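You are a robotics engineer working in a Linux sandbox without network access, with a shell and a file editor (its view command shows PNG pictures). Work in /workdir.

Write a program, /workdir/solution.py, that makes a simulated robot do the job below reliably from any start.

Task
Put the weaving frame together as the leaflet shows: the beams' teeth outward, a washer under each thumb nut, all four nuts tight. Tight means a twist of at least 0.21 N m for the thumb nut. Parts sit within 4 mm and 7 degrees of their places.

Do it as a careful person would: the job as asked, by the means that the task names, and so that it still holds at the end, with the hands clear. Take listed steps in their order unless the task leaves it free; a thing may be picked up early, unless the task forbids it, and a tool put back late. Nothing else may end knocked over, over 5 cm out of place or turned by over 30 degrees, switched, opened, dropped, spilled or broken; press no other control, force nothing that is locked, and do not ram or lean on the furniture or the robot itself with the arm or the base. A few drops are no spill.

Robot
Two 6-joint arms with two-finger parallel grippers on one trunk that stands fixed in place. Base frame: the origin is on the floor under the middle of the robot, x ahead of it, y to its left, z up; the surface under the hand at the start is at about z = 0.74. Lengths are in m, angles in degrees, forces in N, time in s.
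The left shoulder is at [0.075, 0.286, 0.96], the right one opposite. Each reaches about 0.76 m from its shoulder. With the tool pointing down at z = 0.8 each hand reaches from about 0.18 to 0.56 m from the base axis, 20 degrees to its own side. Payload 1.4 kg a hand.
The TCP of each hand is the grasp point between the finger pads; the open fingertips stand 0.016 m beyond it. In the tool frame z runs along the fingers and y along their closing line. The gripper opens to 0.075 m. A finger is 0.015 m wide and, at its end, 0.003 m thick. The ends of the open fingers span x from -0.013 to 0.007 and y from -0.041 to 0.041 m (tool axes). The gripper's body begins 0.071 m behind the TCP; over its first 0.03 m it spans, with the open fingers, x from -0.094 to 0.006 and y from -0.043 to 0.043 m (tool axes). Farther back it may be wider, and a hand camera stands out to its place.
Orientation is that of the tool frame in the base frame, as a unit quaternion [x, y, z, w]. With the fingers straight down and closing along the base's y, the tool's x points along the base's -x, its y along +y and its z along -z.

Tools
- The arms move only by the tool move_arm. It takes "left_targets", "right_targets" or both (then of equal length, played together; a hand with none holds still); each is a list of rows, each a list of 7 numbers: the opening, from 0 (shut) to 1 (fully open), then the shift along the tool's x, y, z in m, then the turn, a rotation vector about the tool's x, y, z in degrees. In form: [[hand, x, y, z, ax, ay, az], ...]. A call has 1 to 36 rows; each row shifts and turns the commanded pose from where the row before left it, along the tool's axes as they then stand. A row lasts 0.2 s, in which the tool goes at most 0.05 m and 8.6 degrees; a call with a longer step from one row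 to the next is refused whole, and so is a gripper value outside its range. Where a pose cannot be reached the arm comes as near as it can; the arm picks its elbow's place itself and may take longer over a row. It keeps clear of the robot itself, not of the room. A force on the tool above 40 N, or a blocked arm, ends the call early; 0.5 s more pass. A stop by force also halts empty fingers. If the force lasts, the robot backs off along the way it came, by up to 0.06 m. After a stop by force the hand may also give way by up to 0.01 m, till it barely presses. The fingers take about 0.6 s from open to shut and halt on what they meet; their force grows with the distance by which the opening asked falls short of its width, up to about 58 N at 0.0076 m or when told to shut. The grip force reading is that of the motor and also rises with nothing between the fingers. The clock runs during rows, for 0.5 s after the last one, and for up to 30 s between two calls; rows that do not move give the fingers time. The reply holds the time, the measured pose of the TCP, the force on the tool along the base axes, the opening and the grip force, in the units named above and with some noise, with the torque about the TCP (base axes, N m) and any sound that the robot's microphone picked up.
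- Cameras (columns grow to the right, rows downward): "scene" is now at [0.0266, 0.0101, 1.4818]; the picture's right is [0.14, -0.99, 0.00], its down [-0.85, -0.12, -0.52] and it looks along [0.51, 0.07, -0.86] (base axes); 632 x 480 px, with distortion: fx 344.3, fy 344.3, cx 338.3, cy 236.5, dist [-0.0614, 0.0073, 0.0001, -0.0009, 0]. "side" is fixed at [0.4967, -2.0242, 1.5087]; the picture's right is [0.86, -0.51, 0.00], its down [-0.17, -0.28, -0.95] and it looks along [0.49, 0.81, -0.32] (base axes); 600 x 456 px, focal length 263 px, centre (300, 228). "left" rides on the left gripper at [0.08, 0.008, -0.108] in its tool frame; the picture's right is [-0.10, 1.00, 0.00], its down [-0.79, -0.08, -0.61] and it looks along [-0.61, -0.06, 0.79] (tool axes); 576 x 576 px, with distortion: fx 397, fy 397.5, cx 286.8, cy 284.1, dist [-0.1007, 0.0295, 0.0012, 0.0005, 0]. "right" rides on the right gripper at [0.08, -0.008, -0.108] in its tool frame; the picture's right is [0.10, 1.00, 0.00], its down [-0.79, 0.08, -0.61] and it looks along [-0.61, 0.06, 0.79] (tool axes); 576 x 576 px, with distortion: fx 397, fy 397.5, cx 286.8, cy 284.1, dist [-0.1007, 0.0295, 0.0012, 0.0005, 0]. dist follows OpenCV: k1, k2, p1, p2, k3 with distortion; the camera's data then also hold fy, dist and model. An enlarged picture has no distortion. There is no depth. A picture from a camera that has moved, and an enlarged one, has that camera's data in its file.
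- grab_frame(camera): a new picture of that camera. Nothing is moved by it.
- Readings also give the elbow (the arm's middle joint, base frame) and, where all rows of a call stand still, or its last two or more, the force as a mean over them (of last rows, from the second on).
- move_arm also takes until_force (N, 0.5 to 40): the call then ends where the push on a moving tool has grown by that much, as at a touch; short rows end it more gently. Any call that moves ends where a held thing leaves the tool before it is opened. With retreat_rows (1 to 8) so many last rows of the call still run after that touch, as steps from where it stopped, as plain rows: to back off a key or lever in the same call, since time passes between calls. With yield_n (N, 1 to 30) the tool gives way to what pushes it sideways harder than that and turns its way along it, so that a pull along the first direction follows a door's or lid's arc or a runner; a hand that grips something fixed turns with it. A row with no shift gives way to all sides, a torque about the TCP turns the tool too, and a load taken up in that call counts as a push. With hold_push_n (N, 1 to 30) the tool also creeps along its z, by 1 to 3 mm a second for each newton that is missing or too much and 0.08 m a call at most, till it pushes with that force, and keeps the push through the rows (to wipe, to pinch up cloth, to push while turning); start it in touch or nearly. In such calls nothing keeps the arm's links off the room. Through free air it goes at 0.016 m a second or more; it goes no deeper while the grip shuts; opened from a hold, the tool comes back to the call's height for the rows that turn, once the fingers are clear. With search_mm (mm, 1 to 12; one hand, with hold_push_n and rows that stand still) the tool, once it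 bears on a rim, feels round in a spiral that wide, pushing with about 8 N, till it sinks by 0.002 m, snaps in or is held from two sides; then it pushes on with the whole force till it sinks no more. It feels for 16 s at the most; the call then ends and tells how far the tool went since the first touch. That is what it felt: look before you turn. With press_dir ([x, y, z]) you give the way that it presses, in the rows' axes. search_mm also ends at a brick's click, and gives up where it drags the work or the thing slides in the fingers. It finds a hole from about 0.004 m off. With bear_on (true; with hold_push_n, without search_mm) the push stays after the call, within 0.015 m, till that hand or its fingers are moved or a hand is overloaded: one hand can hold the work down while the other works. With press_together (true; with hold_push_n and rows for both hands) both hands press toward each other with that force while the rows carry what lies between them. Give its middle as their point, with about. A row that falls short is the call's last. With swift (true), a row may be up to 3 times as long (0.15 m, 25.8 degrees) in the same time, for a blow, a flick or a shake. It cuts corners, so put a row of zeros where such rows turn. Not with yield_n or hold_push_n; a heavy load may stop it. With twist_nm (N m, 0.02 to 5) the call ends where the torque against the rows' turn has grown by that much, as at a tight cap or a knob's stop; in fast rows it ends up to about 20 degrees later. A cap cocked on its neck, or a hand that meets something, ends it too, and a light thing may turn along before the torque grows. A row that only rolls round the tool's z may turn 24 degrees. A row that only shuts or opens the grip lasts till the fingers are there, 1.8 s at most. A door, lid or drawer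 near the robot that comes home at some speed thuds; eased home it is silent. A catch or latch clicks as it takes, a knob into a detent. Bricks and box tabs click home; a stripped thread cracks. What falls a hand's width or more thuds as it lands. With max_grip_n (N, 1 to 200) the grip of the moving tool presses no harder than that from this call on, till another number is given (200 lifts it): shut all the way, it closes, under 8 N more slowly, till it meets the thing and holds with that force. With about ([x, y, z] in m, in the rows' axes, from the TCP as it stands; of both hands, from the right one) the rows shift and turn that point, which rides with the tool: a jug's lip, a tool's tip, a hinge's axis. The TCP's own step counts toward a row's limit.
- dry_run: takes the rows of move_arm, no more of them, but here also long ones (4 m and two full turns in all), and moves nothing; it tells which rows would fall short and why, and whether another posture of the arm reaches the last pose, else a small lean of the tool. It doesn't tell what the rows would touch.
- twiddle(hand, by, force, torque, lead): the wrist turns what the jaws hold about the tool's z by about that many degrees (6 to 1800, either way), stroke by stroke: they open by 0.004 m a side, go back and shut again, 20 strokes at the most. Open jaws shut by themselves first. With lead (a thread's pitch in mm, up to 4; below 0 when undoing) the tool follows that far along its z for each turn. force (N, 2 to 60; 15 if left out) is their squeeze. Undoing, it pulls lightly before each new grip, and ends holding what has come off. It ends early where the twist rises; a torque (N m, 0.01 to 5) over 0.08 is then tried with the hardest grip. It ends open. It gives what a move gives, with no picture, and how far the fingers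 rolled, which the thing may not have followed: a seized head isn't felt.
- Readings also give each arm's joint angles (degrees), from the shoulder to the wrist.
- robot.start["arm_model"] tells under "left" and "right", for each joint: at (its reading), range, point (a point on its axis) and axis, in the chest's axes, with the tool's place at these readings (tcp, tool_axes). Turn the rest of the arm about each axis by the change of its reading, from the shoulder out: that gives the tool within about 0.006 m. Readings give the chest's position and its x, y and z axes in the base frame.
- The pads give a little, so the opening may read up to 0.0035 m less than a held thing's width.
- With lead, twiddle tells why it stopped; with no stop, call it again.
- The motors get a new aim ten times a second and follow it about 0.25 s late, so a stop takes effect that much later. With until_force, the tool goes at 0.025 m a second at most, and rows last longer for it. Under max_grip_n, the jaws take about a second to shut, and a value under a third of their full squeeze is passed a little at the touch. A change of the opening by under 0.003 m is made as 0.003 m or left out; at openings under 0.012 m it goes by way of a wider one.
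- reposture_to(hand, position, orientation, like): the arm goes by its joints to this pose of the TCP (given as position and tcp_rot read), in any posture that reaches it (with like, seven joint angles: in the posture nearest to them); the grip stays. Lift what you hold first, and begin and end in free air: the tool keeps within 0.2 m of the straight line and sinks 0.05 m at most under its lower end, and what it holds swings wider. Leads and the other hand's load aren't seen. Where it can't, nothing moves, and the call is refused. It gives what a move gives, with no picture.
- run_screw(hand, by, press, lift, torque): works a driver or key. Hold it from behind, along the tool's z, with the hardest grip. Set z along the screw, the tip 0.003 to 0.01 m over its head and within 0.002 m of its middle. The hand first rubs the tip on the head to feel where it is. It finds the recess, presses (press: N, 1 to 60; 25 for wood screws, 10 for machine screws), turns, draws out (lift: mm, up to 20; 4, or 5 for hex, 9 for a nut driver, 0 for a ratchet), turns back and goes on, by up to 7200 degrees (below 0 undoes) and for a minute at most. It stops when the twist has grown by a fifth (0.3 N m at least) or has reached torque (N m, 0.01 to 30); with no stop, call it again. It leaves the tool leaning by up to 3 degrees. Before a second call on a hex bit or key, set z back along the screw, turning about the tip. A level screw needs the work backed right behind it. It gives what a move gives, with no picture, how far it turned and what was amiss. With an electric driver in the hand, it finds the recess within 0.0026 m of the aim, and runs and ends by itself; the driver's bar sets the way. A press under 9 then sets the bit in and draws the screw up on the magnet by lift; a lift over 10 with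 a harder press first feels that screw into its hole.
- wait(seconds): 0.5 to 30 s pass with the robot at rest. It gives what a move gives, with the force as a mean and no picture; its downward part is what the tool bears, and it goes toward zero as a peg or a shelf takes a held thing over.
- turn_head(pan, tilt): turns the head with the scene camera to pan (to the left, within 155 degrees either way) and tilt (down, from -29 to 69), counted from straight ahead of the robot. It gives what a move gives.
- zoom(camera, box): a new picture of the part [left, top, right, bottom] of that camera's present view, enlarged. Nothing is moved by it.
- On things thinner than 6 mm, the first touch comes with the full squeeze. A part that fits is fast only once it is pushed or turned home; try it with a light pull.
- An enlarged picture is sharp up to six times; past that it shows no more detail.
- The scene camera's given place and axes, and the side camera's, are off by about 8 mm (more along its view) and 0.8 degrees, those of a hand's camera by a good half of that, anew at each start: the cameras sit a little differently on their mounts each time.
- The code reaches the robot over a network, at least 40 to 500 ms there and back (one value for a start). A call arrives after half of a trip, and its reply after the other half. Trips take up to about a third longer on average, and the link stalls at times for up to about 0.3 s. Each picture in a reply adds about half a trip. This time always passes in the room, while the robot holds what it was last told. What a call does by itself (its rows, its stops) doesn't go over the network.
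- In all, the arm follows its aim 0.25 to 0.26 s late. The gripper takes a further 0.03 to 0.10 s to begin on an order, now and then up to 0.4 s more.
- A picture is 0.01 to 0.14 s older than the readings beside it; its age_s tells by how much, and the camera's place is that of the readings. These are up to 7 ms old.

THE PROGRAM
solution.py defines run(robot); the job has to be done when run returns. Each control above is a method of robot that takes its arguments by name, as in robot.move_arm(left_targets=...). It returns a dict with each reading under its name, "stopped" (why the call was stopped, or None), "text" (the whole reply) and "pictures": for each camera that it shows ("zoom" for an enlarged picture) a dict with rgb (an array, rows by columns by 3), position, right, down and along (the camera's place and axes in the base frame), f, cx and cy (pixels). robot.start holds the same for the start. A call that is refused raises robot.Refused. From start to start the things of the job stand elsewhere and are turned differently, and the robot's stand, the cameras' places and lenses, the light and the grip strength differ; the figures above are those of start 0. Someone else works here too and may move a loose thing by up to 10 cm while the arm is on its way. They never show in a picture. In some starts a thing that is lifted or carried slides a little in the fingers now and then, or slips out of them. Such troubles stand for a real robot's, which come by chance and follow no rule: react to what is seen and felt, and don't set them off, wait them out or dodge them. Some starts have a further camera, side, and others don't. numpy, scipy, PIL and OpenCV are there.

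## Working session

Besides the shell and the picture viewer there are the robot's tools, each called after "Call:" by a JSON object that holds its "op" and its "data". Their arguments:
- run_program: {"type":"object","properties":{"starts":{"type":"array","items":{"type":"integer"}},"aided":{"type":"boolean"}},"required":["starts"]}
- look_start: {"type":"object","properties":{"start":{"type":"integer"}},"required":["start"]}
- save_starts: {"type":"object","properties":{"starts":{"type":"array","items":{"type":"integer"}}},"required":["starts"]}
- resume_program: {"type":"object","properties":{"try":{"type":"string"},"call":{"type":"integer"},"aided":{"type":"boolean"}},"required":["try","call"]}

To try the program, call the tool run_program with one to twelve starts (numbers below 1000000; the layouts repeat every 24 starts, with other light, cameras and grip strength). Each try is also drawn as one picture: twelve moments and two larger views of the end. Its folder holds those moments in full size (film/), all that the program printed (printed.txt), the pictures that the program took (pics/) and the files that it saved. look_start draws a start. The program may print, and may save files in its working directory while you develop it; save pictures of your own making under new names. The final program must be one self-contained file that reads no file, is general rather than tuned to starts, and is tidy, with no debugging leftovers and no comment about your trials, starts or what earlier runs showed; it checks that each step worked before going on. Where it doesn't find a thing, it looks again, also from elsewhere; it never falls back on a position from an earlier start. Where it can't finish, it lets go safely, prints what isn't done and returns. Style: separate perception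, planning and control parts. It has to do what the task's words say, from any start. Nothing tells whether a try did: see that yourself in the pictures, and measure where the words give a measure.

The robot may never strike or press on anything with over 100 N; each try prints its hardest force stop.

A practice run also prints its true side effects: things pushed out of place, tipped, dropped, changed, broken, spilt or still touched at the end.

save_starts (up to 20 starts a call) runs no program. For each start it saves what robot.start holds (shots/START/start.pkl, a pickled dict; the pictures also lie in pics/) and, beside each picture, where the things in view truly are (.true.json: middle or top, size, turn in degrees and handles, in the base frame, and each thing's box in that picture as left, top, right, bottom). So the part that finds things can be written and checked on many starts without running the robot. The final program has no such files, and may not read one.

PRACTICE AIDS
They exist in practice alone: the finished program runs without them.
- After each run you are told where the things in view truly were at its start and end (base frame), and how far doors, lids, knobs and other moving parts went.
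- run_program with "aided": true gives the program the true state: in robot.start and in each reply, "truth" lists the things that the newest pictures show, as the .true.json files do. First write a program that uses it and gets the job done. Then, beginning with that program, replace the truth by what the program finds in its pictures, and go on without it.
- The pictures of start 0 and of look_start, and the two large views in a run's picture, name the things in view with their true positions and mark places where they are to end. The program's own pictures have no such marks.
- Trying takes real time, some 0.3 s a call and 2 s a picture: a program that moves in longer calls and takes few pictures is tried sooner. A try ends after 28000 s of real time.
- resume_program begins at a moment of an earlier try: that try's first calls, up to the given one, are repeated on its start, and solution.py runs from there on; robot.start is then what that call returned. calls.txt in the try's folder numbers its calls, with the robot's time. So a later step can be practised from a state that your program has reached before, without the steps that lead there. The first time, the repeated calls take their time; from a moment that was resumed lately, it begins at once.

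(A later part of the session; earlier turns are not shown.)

```bash
cd /workdir; cat src/00_head.py src/10_geometry.py src/20_kit.py src/25_world.py
```

```text
"""Puts the weaving frame together: beams, washers, thumb nuts, heddle blocks, heddle bar, comb."""
import contextlib
import functools
import itertools
import math

import cv2
import numpy as np
from scipy.ndimage import minimum_filter
from scipy.spatial import ConvexHull
from scipy.spatial.transform import Rotation
# ======================================================================================
# Geometry
# ======================================================================================
MM = 0.001
EX, EY, EZ = np.eye(3)


def unit(v):
    v = np.asarray(v, float)
    return v / np.maximum(np.linalg.norm(v, axis=-1, keepdims=True), 1e-12)


def rot(vector):
    """Rotation matrix of a rotation vector (radians)."""
    return cv2.Rodrigues(np.asarray(vector, float))[0]


def rot_vector(R):
    return Rotation.from_matrix(R).as_rotvec()


def frame(position=(0, 0, 0), R=None):
    T = np.eye(4)
    T[:3, 3] = position
    if R is not None:
        T[:3, :3] = R
    return T


def turn(axis, degrees):
    return frame(R=rot(unit(axis) * math.radians(degrees)))


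def inverse(T):
    return frame(-T[:3, :3].T @ T[:3, 3], T[:3, :3].T)


def apply(T, points):
    return np.asarray(points, float) @ T[:3, :3].T + T[:3, 3]


def placed(poses, points):
    """Points (m, 3) of a frame, for each of its poses (n, 4, 4)."""
    return points @ poses[:, :3, :3].transpose(0, 2, 1) + poses[:, None, :3, 3]


def shifted(T, shift):
    return frame(T[:3, 3] + shift, T[:3, :3])


def turned_about(T, point, vector):
    """The pose T turned about a point by a rotation vector, both given in T's parent frame."""
    R = rot(vector)
    return frame(point + R @ (T[:3, 3] - point), R @ T[:3, :3])


def nudged(T, step):
    """The pose T after a step: shift, then turn about its own origin, in the parent's axes."""
    return frame(T[:3, 3] + step[:3], rot(step[3:]) @ T[:3, :3])


def step_between(A, B):
    """The step that takes pose A to pose B."""
    return np.r_[B[:3, 3] - A[:3, 3], rot_vector(B[:3, :3] @ A[:3, :3].T)]


def gap(A, B):
    """Distance (m) and angle (degrees) between two poses."""
    step = step_between(A, B)
    return np.linalg.norm(step[:3]), math.degrees(np.linalg.norm(step[3:]))


def between(A, B, share):
    return nudged(A, step_between(A, B) * share)


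def angle_between(u, v):
    return math.degrees(math.acos(np.clip(unit(u) @ unit(v), -1, 1)))


def aligning(u, v):
    """Rotation vector of the shortest turn that takes direction u to direction v."""
    axis = np.cross(unit(u), unit(v))
    return unit(axis) * math.atan2(np.linalg.norm(axis), unit(u) @ unit(v))


def heading(v):
    return math.degrees(math.atan2(v[1], v[0]))


def wrapped(degrees, period=360.0):
    return (degrees + period / 2) % period - period / 2


def skew(v):
    return np.array([[0, -v[2], v[1]], [v[2], 0, -v[0]], [-v[1], v[0], 0]])


def rectangle(x0, x1, y0, y1):
    return np.array([[x0, y0], [x1, y0], [x1, y1], [x0, y1]], float)


def polygon(radius, corners, centre=(0, 0), phase=0.0):
    a = (np.arange(corners) + phase) * 2 * math.pi / corners
    return np.c_[np.cos(a), np.sin(a)] * radius + centre


class Solid:
    """A convex body, as its corners and the planes (normal, offset) that bound it."""

    def __init__(self, corners):
        self.corners = np.asarray(corners, float)
        planes = ConvexHull(self.corners).equations
        self.planes = planes[np.unique(np.round(planes, 6), axis=0, return_index=True)[1]]
        self.centre = (self.corners.min(0) + self.corners.max(0)) / 2
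        self.radius = np.linalg.norm(self.corners - self.centre, axis=1).max()

    def distance(self, points):
        """Lower bound of each point's distance from the solid; negative inside."""
        return (points @ self.planes[:, :3].T + self.planes[:, 3]).max(1)

    def blocks(self, points, eye, grow):
        """Which lines of sight from the points to the eye pass through the solid."""
        at_point = points @ self.planes[:, :3].T + self.planes[:, 3] - grow
        at_eye = self.planes[:, :3] @ eye + self.planes[:, 3] - grow
        fall = at_point - at_eye
        cross = at_point / np.where(np.abs(fall) < 1e-12, 1e-12, fall)
        enter = np.where(fall >= 0, cross, 0).max(1)
        leave = np.where(fall < 0, cross, 1).min(1)
        return np.maximum(enter, 0) < np.minimum(leave, 1)


class Shape:
    """A rigid shape: edges to be matched in pictures, and convex solids that hide and collide.

    Its builders take millimetres. An edge has two ends, the normals of its two faces, a weight,
    and a kind: a CREASE shows with either face, a ROUND one only on the outline.
    """
    CREASE, ROUND = 0, 1

    def __init__(self):
        self.solids, self._edges, self._teeth = [], [], []

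    def edge(self, a, b, first, second, kind=CREASE, weight=1.0):
        if weight > 0:
            self._edges.append(np.r_[np.asarray(a) * MM, np.asarray(b) * MM, first, second, kind, weight])

    def solid(self, corners):
        self.solids.append(Solid(np.asarray(corners, float) * MM))

    def prism(self, outline, z0, z1, axes=np.eye(3), kind=CREASE, weights=(1, 1, 1), solid=True, ends=CREASE):
        """An outline (anticlockwise) drawn out along z; weights are for its foot, side and top edges."""
        low = np.c_[outline, np.full(len(outline), z0)] @ axes.T
        high = np.c_[outline, np.full(len(outline), z1)] @ axes.T
        up = axes[:, 2]
        sides = unit(np.cross(np.roll(low, -1, 0) - low, up))
        for i in range(len(outline)):
            j = (i + 1) % len(outline)
            self.edge(low[i], low[j], sides[i], -up, ends, weights[0])
            self.edge(low[i], high[i], sides[i], sides[i - 1], kind, weights[1])
            self.edge(high[i], high[j], sides[i], up, ends, weights[2])
        if solid:
            self.solid(np.r_[low, high])

    def box(self, x0, x1, y0, y1, z0, z1, weights=(1, 1, 1)):
        self.prism(rectangle(x0, x1, y0, y1), z0, z1, weights=weights)

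    def cylinder(self, radius, z0, z1, centre=(0, 0), axes=np.eye(3), weights=(1, 1, 1), ends=CREASE):
        self.prism(polygon(radius, 36, centre), z0, z1, axes, self.ROUND, weights, False, ends)
        outline = polygon(radius, 12, centre)
        self.solid(np.r_[np.c_[outline, np.full(12, z0)], np.c_[outline, np.full(12, z1)]] @ axes.T)

    def teeth(self, middles, half_width, *extent, weights):
        """A row of boxes along x. One is easily taken for another, so they only count in a close fit."""
        first = len(self._edges)
        for x in middles:
            self.box(x - half_width, x + half_width, *extent, weights)
        self._teeth += range(first, len(self._edges))

    def rim(self, outline, z, facing=1, weight=1.0):
        """The rim of a hole in a face that looks up or down."""
        points = np.c_[outline, np.full(len(outline), z)]
        for a, b in zip(points, np.roll(points, -1, 0)):
            self.edge(a, b, EZ * facing, EZ * facing, weight=weight)

    def finished(self):
        table = np.array(self._edges).reshape(-1, 14)
        self.a, self.b, self.first, self.second = (table[:, i:i + 3] for i in (0, 3, 6, 9))
        self.round, self.weight = table[:, 12] == self.ROUND, table[:, 13]
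        self.distinct = ~np.isin(np.arange(len(table)), self._teeth)
        self.corners = np.concatenate([s.corners for s in self.solids])
        self.centre = (self.corners.min(0) + self.corners.max(0)) / 2
        self.radius = np.linalg.norm(self.corners - self.centre, axis=1).max()
        return self

    def distance(self, points):
        return np.min([s.distance(points) for s in self.solids], axis=0)
# ======================================================================================
# The kit and the gripper: shapes, places in the finished frame, and ways to hold each part
# ======================================================================================
ALONG_X = np.array([[0, 0, 1.0], [1, 0, 0], [0, 1, 0]])   # an outline in (y, z), drawn out along x
DOWN = np.diag([-1.0, 1.0, -1.0])                         # fingers down, camera toward the robot
BOARD_HALF = np.array([0.1545, 0.4191])
BOARD_THICKNESS = 0.009
FINGER_END = np.array([[6.5, -16], [6, 16], [-4, 16], [-36, -16]])   # its inner face, tool x and z, mm


def at(x=0.0, y=0.0, z=0.0, yaw=0.0):
    """A pose from millimetres and degrees."""
    return frame(np.array([x, y, z]) * MM) @ turn(EZ, yaw)


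def board_shape():
    s = Shape()
    s.box(-154.5, 154.5, -419.1, 419.1, -9, 0, (0.3, 0.3, 1))
    s.box(88, 132, -395, -175, 0, 16, (0.3, 1, 1))
    for y in (-200, -270):
        s.rim(rectangle(103.4, 116.6, y - 6.6, y + 6.6), 16)
    s.box(31, 39, -382, -182.5, 0, 7.8, (0.3, 1, 1))
    for side in (-1, 1):
        s.box(side * 45 - 5, side * 45 + 5, 180, 297, 0, 10, (0.3, 1, 1))
        for y in (205, 275):
            s.box(side * 90 - 4, side * 90 + 4, y - 4, y + 4, 0, 10, (0, 0, 0))
        s.box(side * 78 - 4, side * 78 + 4, 334.5, 365.5, 0, 11, (0.3, 0.5, 0.5))
        for y in (336.7, 355.6):
            s.box(side * 78 - 4, side * 78 + 4, y, y + 7.7, 11, 19, (0, 0.5, 0.5))
    return s


def base_shape():
    s = Shape()
    half = [[-88, -130], [-62, -130], [-62, 24], [62, 24], [62, -130], [88, -130]]
    rest = [[88, 130], [62, 130], [62, 56], [-62, 56], [-62, 130], [-88, 130]]
    s.prism(np.array(half + rest, float), 0, 20, weights=(0.3, 1, 1), solid=False)
    s.box(-88, 88, 24, 56, 0, 20, (0, 0, 0))
    s.rim(rectangle(-15.6, 15.6, 35.5, 44.5), 20)
    for x in (-75, 75):
        s.box(x - 13, x + 13, -130, 130, 0, 20, (0, 0, 0))
        s.rim(rectangle(x - 6.45, x + 6.45, -36.45, -23.55), 20)
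        for y in (-110, 110):
            s.cylinder(3, 20, 53, (x, y), weights=(0, 1, 0.3))
    return s


def beam_shape():
    s = Shape()
    s.box(-97.8, 97.8, -12.9, 12.9, 0, 16, (0.5, 1, 1))
    for x in (-75, 75):
        s.rim(polygon(3.65, 24, (x, 0)), 16, weight=2)
    s.teeth(range(-56, 57, 8), 1.9, -22.8, -12, 8.4, 16, weights=(0.3, 0.3, 0.5))
    return s


def washer_shape():
    s = Shape()
    s.cylinder(11, -2, 2, weights=(0.7, 1, 1))
    s.rim(polygon(3.6, 24), 2)
    s.rim(polygon(3.6, 24), -2, facing=-1)
    return s


def nut_shape():
    s = Shape()
    s.prism(polygon(15, 12), 5, 14, weights=(0.7, 0.3, 1))
    s.cylinder(8, 0, 5, weights=(0.5, 0.3, 0))
    s.rim(polygon(3.2, 24), 14, weight=2)
    s.rim(polygon(3.2, 24), 0, facing=-1, weight=2)
    return s


def block_shape():
    s = Shape()
    outline = [[-15, 12], [15, 12], [15, 46], [5.75, 46], [5.75, 32], [-5.75, 32], [-5.75, 46], [-15, 46]]
    s.prism(np.array(outline, float), -10, 10, ALONG_X, solid=False)
    s.box(-10, 10, -15, 15, 12, 32, (0, 0, 0))
    s.box(-10, 10, -15, -5.75, 12, 46, (0, 0, 0))
    s.box(-10, 10, 5.75, 15, 12, 46, (0, 0, 0))
    s.box(-5.9, 5.9, -5.9, 5.9, 0, 13, (0.3, 1, 0))
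    return s


def bar_shape():
    s = Shape()
    s.cylinder(10.7, -63, 63, axes=ALONG_X, weights=(1, 0.6, 1), ends=s.ROUND)   # its grooves look like creases
    s.cylinder(5, -94, 94, axes=ALONG_X, weights=(2, 0.6, 2))
    return s


def comb_shape():
    s = Shape()
    s.box(-13, 13, -2, 2, 0, 2, (0, 0, 0))
    s.box(-15, 15, -3.8, 3.8, 1.8, 42, (1, 1, 0))
    s.box(-25.5, 25.5, -3.8, 3.8, 41, 51)
    s.teeth(range(-16, 17, 8), 1.65, -2.8, 2.8, 50, 74, weights=(0, 0.5, 0.5))
    for x in (-24, 24):
        s.box(x - 1.65, x + 1.65, -2.8, 2.8, 50, 74, (0, 0.5, 0.5))
    return s


@functools.lru_cache(maxsize=None)
def gripper_shape(opening_mm):
    """The hand in the tool frame: the ends of both fingers first, then the rest."""
    s = Shape()
    inner = opening_mm / 2
    sections = [(16, -4, 6, 2.6), (-16, -36, 6.5, 6.5), (-60, -88, 7, 20)]   # z, x from, x to, thickness
    for pair in (sections[:2], sections[1:]):
        for side in (-1, 1):
            s.solid([[x, side * (inner + y), z] for z, *xs, thick in pair for x in xs for y in (0, thick)])
    reach = max(inner + 22, 50)
    s.box(-95, 9, -reach, reach, -110, -60, (0, 0, 0))
    s.cylinder(40, -205, -110, (-44, 0), weights=(0, 0, 0))
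    return s.finished()


def pinch(point, width, tilts, closing=EY, pad=None, bite=None, cost=0.0):
    """Grasps (tool pose in the part's frame, width, cost) about a point of the part, tilted about the closing line.

    The point comes to a given spot of the pads, or to their middle at `bite` above their lowest corner.
    """
    grasps = []
    for tilt in tilts:
        lean = turn(EY, -tilt)
        spot = pad
        if bite is not None:
            outline = apply(lean, np.insert(FINGER_END, 1, 0, axis=1))[:, [0, 2]]
            level = outline[:, 1].max() - bite
            cuts = [a + (b - a) * (level - a[1]) / (b[1] - a[1]) for a, b in zip(outline, np.roll(outline, -1, 0))
                    if (a[1] > level) != (b[1] > level)]
            spot = apply(inverse(lean), np.insert(np.mean(cuts, 0), 1, 0))[[0, 2]]
        axes = frame(np.array(point) * MM, np.c_[np.cross(closing, -EZ), closing, -EZ])
        grasps.append((axes @ lean @ at(-spot[0], 0, -spot[1]), width * MM, cost))
    return grasps


def touches(tilts):
    """Tool poses in which the shut fingers' lowest point is at the origin."""
    return np.array([pose for pose, _, _ in pinch((0, 0, 0), 0, tilts, bite=0.1)])


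class Kind:
    """What all parts of one sort have in common.

    Colours are ranges of log(red/green), log(blue/green) and log(green), with the board's colour as white:
    its own colour first, then what it looks like with a sheen.
    """

    def __init__(self, name, shape, colours=(), spins=(np.eye(4),), rests=(np.eye(4),), grasps=(), holders=(),
                 places=(), entries=(0,), thread=0, drop=0, axis=None, keys=((0, 0, 0),), contrast=0.6):
        self.name, self.shape = name, shape.finished()
        self.colours = np.array(colours, float).reshape(-1, 3, 2)
        self.contrast = contrast       # the share of its edges that a picture usually shows
        self.spins = np.array(spins)   # turns that leave it looking the same
        self.axis = axis               # of a round part
        self.rests = rests             # how it can lie on a flat top at z = 0
        self.holders = holders         # where the board has a seat for it, in the board's frame
        self.places = places           # where it belongs, in the base's frame
        self.entries = np.array(entries) * MM   # how far above its place it meets a stud, a step or a socket
        self.thread = thread * MM               # how far it has to be screwed down
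        self.drop = drop * MM                   # from how high it may be let go, if the fingertips reach under it
        self.keys = np.array(keys) * MM         # its points that have to meet the studs or sockets
        self.grasps, self.widths, self.costs = (np.array([grasp[i] for grasp in grasps]) for i in range(3))

    def nearest(self, pose, like, flats=False):
        """Of the poses that look the same as `pose`, the one nearest to `like`; a nut's flats only count if asked for."""
        if self.axis is not None and not flats:
            axis, other = pose[:3, :3] @ self.axis, like[:3, :3] @ self.axis
            if axis @ other < 0 and (self.spins[:, :3, :3] @ self.axis @ self.axis).min() < 0:
                axis = -axis
            return frame(pose[:3, 3], rot(aligning(other, axis)) @ like[:3, :3])
        poses = pose @ self.spins
        return poses[np.einsum("nij,ij->n", poses[:, :3, :3], like[:3, :3]).argmax()]

    def headings(self, rest, step):
        """The headings, a step apart, at which it looks different when it lies in some way."""
        if self.axis is not None and abs(rest[2, :3] @ self.axis) > 0.5:
            return np.arange(0, 360 / len(self.spins), step)
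        return np.arange(0, 180 if len(self.spins) > 1 and abs(rest[2, 2]) > 0.5 else 360, step)


def about(axis, step):
    return [turn(axis, angle) for angle in range(0, 360, step)]


LEANS = (-20, -10, 0, 10, 20, 28, 35, 42, 48)
ALL_ROUND = [lean + quarter * 90 for quarter in range(-2, 2) for lean in (0, 12, 24, 35, 45, 55, 66, 78)]
FLAT = turn(EZ, 15)[:3, 1]   # the normal of one of a nut's flats
NUT_OVER = at(z=14) @ turn(EX, 180)
STUDS = [(75, 110), (75, -110), (-75, 110), (-75, -110)]
BOARD = Kind("board", board_shape())
BASE = Kind("base", base_shape(), [0.04, 0.22, -0.32, -0.05, -1.2, 0.1], holders=[at(10)], contrast=0.82)
BEAM = Kind("beam", beam_shape(), [0.24, 0.65, -0.6, -0.04, -1.9, 0],
            holders=[at(0, 205, 10), at(0, 275, 10)], places=[at(0, -110, 20), at(0, 110, 20, 180)],
            contrast=0.85, entries=(34, 16), keys=[(75, 0, 0), (-75, 0, 0)],
            grasps=[g for side in (1, -1) for g in pinch((0, -5, 10), 35.7, LEANS, EY * side, bite=8)])
WASHER = Kind("washer", washer_shape(), [-0.2, 0.05, 0.1, 0.36, -2.2, -0.5] + [-0.4, 0.3, -0.1, 0.6, -4, -1.6],
              [a @ b for b in about(EX, 180) for a in about(EZ, 15)], axis=EZ, rests=[at(z=2)],
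              holders=[at(35, y, 9.8) for y in (-200, -255, -310, -365)], places=[at(x, y, 38) for x, y in STUDS],
              contrast=0.82, entries=(18,), drop=8,
              grasps=pinch((0, 0, 0), 22, LEANS[1:-2], bite=3.5) + pinch((0, 0, 1), 22, LEANS[1:-2], bite=2.3, cost=0.8)
              + pinch((0, 0, 0), 22, (-55, -45, 45, 55), bite=3.5, cost=3))
NUT = Kind("nut", nut_shape(),
           [-0.2, 0.35, -1.6, -0.34, -1.6, 0.6] + [-0.3, 0, -0.5, -0.14, 0, 0.6] + [-0.3, -0.06, 0.16, 0.4, 0, 0.6],
           about(EZ, 30), axis=EZ, rests=[at(), at(z=14.5) @ turn(EY, 90) @ turn(EZ, 15), NUT_OVER],
           places=[at(x, y, 40) for x, y in STUDS], entries=(14,), thread=6,
           grasps=pinch((0, 0, 9.5), 29, LEANS, FLAT, bite=6.5)
           + pinch((0, 0, 9.5), 29, (-90, -66, -55, -45, -35, 55, 66, 90), FLAT, pad=(1, 12), cost=2)
           + [(NUT_OVER @ pose, *rest) for pose, *rest in pinch((0, 0, 7), 29, (0, 20, 35, 45, 50), FLAT, bite=5.5)])
BLOCK = Kind("block", block_shape(),
             [-2, -0.48, 0, 0.4, -2, 0.3] + [-0.6, -0.28, 0.18, 0.35, -0.25, 0.3], about(EZ, 180),
             rests=[at(), at(z=10) @ turn(EY, 90), at(z=15) @ turn(EX, 90), at(z=46) @ turn(EX, 180)],
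             holders=[at(110, -200, 4), at(110, -270, 4)], places=[at(75, -30, 8), at(-75, -30, 8)], entries=(12,),
             grasps=pinch((0, 0, 28), 30, ALL_ROUND, pad=(1, 10)) + pinch((0, 0, 26), 20, ALL_ROUND, EX, pad=(1, 10))
             + pinch((0, 0, 28), 30, ALL_ROUND, pad=(1, 18.5), cost=1)
             + pinch((0, 0, 24), 20, [tilt for tilt in ALL_ROUND if abs(tilt) > 40], EX, pad=(1, 21), cost=1))
BAR = Kind("bar", bar_shape(), [0.13, 0.5, -0.3, 0.1, -2.3, -0.45],
           [a @ b for a in about(EX, 15) for b in about(EZ, 180)], axis=EX, rests=[at(z=11)],
           holders=[at(0, 350, 16)], places=[at(0, -30, 45)], entries=(14,), keys=[(75, 0, 0), (-75, 0, 0)],
           grasps=pinch((0, 0, 0), 22, LEANS, bite=7))
COMB = Kind("comb", comb_shape(), [0.5, 2, -0.1, 0.4, -2.6, -0.3], about(EZ, 180),
            rests=[at(), at(z=3.7) @ turn(EX, 90)], holders=[at(110, -360, 3)], places=[at(0, 40, 5)],
            entries=(15,), keys=[(15, 0, 0), (-15, 0, 0)],
            grasps=pinch((0, 0, 46), 7.4, LEANS, pad=(0, 8), cost=1) + [
                g for pad in ((1, 10), (4, 14.2), (-2.5, 14.2))
                for g in pinch((0, 0, 46), 51, ALL_ROUND[5:-4], EX, pad=pad)])
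STEPS = (BEAM, WASHER, NUT, BLOCK, BAR, COMB)   # in the leaflet's order
# ======================================================================================
# What is known of the bench: bodies and the height of everything
# ======================================================================================
BOARD_TOP = 0.749
BENCH_TOP = BOARD_TOP - BOARD_THICKNESS


def spread_of(shift_mm, turn_degrees):
    """The covariance of a pose from standard deviations, one for all axes or one for each."""
    return np.diag(np.r_[np.broadcast_to(shift_mm, 3) * MM, np.radians(np.broadcast_to(turn_degrees, 3))] ** 2)


def lying_spread(shift_mm, yaw_degrees):
    """The covariance of a pose that is known to lie flat at a known height."""
    return spread_of((shift_mm, shift_mm, 0.05), (0.03, 0.03, yaw_degrees))


class Body:
    """One real thing. It lies loose, or a carrier (an arm, the base) has it at a pose in its own frame."""

    def __init__(self, kind, pose, level=True):
        self.kind, self.carrier, self.local, self.level = kind, None, pose, level
        self.spread = lying_spread(1, 1.5) if level else spread_of(1.5, 4)
        self.place = None   # which of its kind's places it fills
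        self.tight = False

    @property
    def pose(self):
        return self.local if self.carrier is None else self.carrier.pose @ self.local

    @property
    def middle(self):
        return apply(self.pose, self.kind.shape.centre)

    def put(self, pose, carrier=None):
        self.carrier, self.local = carrier, pose if carrier is None else inverse(carrier.pose) @ pose

    def set_loose(self):
        self.put(self.pose)
        self.place, self.tight = None, False


class Terrain:
    """A map of the heights over the bench."""
    CELL = 1.5 * MM
    CORNER, SIZE = np.array([-0.05, -0.95]), (800, 1300)

    def __init__(self, heights=None):
        self.heights = np.full(self.SIZE, BENCH_TOP, np.float32) if heights is None else heights

    @classmethod
    def columns(cls, shape, T):
        """For each solid of a shape: the cells that it covers, and its lowest and highest points there."""
        for solid in shape.solids:
            corners = (apply(T, solid.corners)[:, :2] - cls.CORNER) / cls.CELL
            low, high = np.maximum(corners.min(0), 0), np.minimum(corners.max(0) + 1, cls.SIZE)
            cells = np.mgrid[int(low[0]):max(int(high[0]), 0), int(low[1]):max(int(high[1]), 0)].reshape(2, -1).T
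            normals = solid.planes[:, :3] @ T[:3, :3].T
            rise = np.where(np.abs(normals[:, 2]) < 1e-6, 1e-6, normals[:, 2])
            z = (normals @ T[:3, 3] - solid.planes[:, 3] - (cells * cls.CELL + cls.CORNER) @ normals[:, :2].T) / rise
            bottom, top = z[:, rise < 0].max(1), z[:, rise > 0].min(1)
            yield cells[bottom < top], bottom[bottom < top], top[bottom < top]

    @classmethod
    def underside(cls, shape, T):
        return np.concatenate([np.c_[cells * cls.CELL + cls.CORNER, bottom] for cells, bottom, _ in cls.columns(shape, T)])

    def with_bodies(self, bodies):
        heights = self.heights.copy()
        for body in bodies:
            for cells, _, top in self.columns(body.kind.shape, body.pose):
                heights[tuple(cells.T)] = np.maximum(heights[tuple(cells.T)], top)
        return Terrain(heights)

    def grown(self, margin):
        """The map with everything wider by a margin, or narrower if that is negative."""
        size = 2 * int(round(abs(margin) / self.CELL)) + 1
        kernel = cv2.getStructuringElement(cv2.MORPH_ELLIPSE, (size, size))
        return Terrain((cv2.dilate if margin > 0 else cv2.erode)(self.heights, kernel))

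    def height(self, points):
        cells = np.round((points[..., :2] - self.CORNER) / self.CELL).astype(int)
        return self.heights[np.clip(cells[..., 0], 0, self.SIZE[0] - 1), np.clip(cells[..., 1], 0, self.SIZE[1] - 1)]

    def clearance(self, points):
        """How far the lowest of some points (..., n, 3) stays above the map."""
        return (points[..., 2] - self.height(points)).min(-1)


class Scene:
    """The board, the base and the parts as last seen, and what else stands on the bench."""

    def __init__(self):
        self.board = self.base = None
        self.parts = []
        self.surroundings = Terrain()

    def loose(self, kind=None):
        return [p for p in self.parts if p.carrier is None and kind in (None, p.kind)]

    def seated(self, kind=None):
        return [p for p in self.parts if p.place is not None and kind in (None, p.kind)]

    def vacant(self, kind):
        return [i for i in range(len(kind.places)) if all(p.place != i for p in self.seated(kind))]

    def place_pose(self, kind, place):
        return self.base.pose @ kind.places[place]

    def missing(self, kind):
        return len(kind.places) - sum(part.kind is kind for part in self.parts)

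    def seat(self, part):
        """Counts a part as seated if it is seen to sit in a vacant place; returns whether it does."""
        kind = part.kind
        for place in self.vacant(kind):
            sideways, heights, angle = offset_from(kind, part.pose, self.place_pose(kind, place))
            upright = angle < max(5, math.degrees(2.5 * MM / kind.shape.radius))
            if upright and sideways < 3.5 * MM and -6 * MM < heights.min() and heights.max() < kind.thread + 2.5 * MM:
                seen = inverse(self.base.pose) @ kind.nearest(part.pose, self.place_pose(kind, place))
                height = kind.places[place][2, 3] + np.clip(heights.max(), 0, kind.thread)
                flats = inverse(self.base.pose) @ part.pose if kind is NUT else seen
                part.carrier, part.local = self.base, at(*seen[:2, 3] / MM, height / MM, heading(flats[:3, 0]))
                part.place, part.level = place, False
                return True
        return False

    def terrain(self, without=()):
        bodies = [self.board, self.base] + self.loose() + self.seated()
        return self.surroundings.with_bodies([b for b in bodies if b is not None and b not in without])


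def offset_from(kind, pose, goal):
    """How far a part is from a goal: its key points' largest distance sideways, their heights, its angle."""
    goal = kind.nearest(goal, pose)
    apart = apply(pose, kind.keys) - apply(goal, kind.keys)
    return np.linalg.norm(apart[:, :2], axis=1).max(), apart[:, 2], gap(pose, goal)[1]
```

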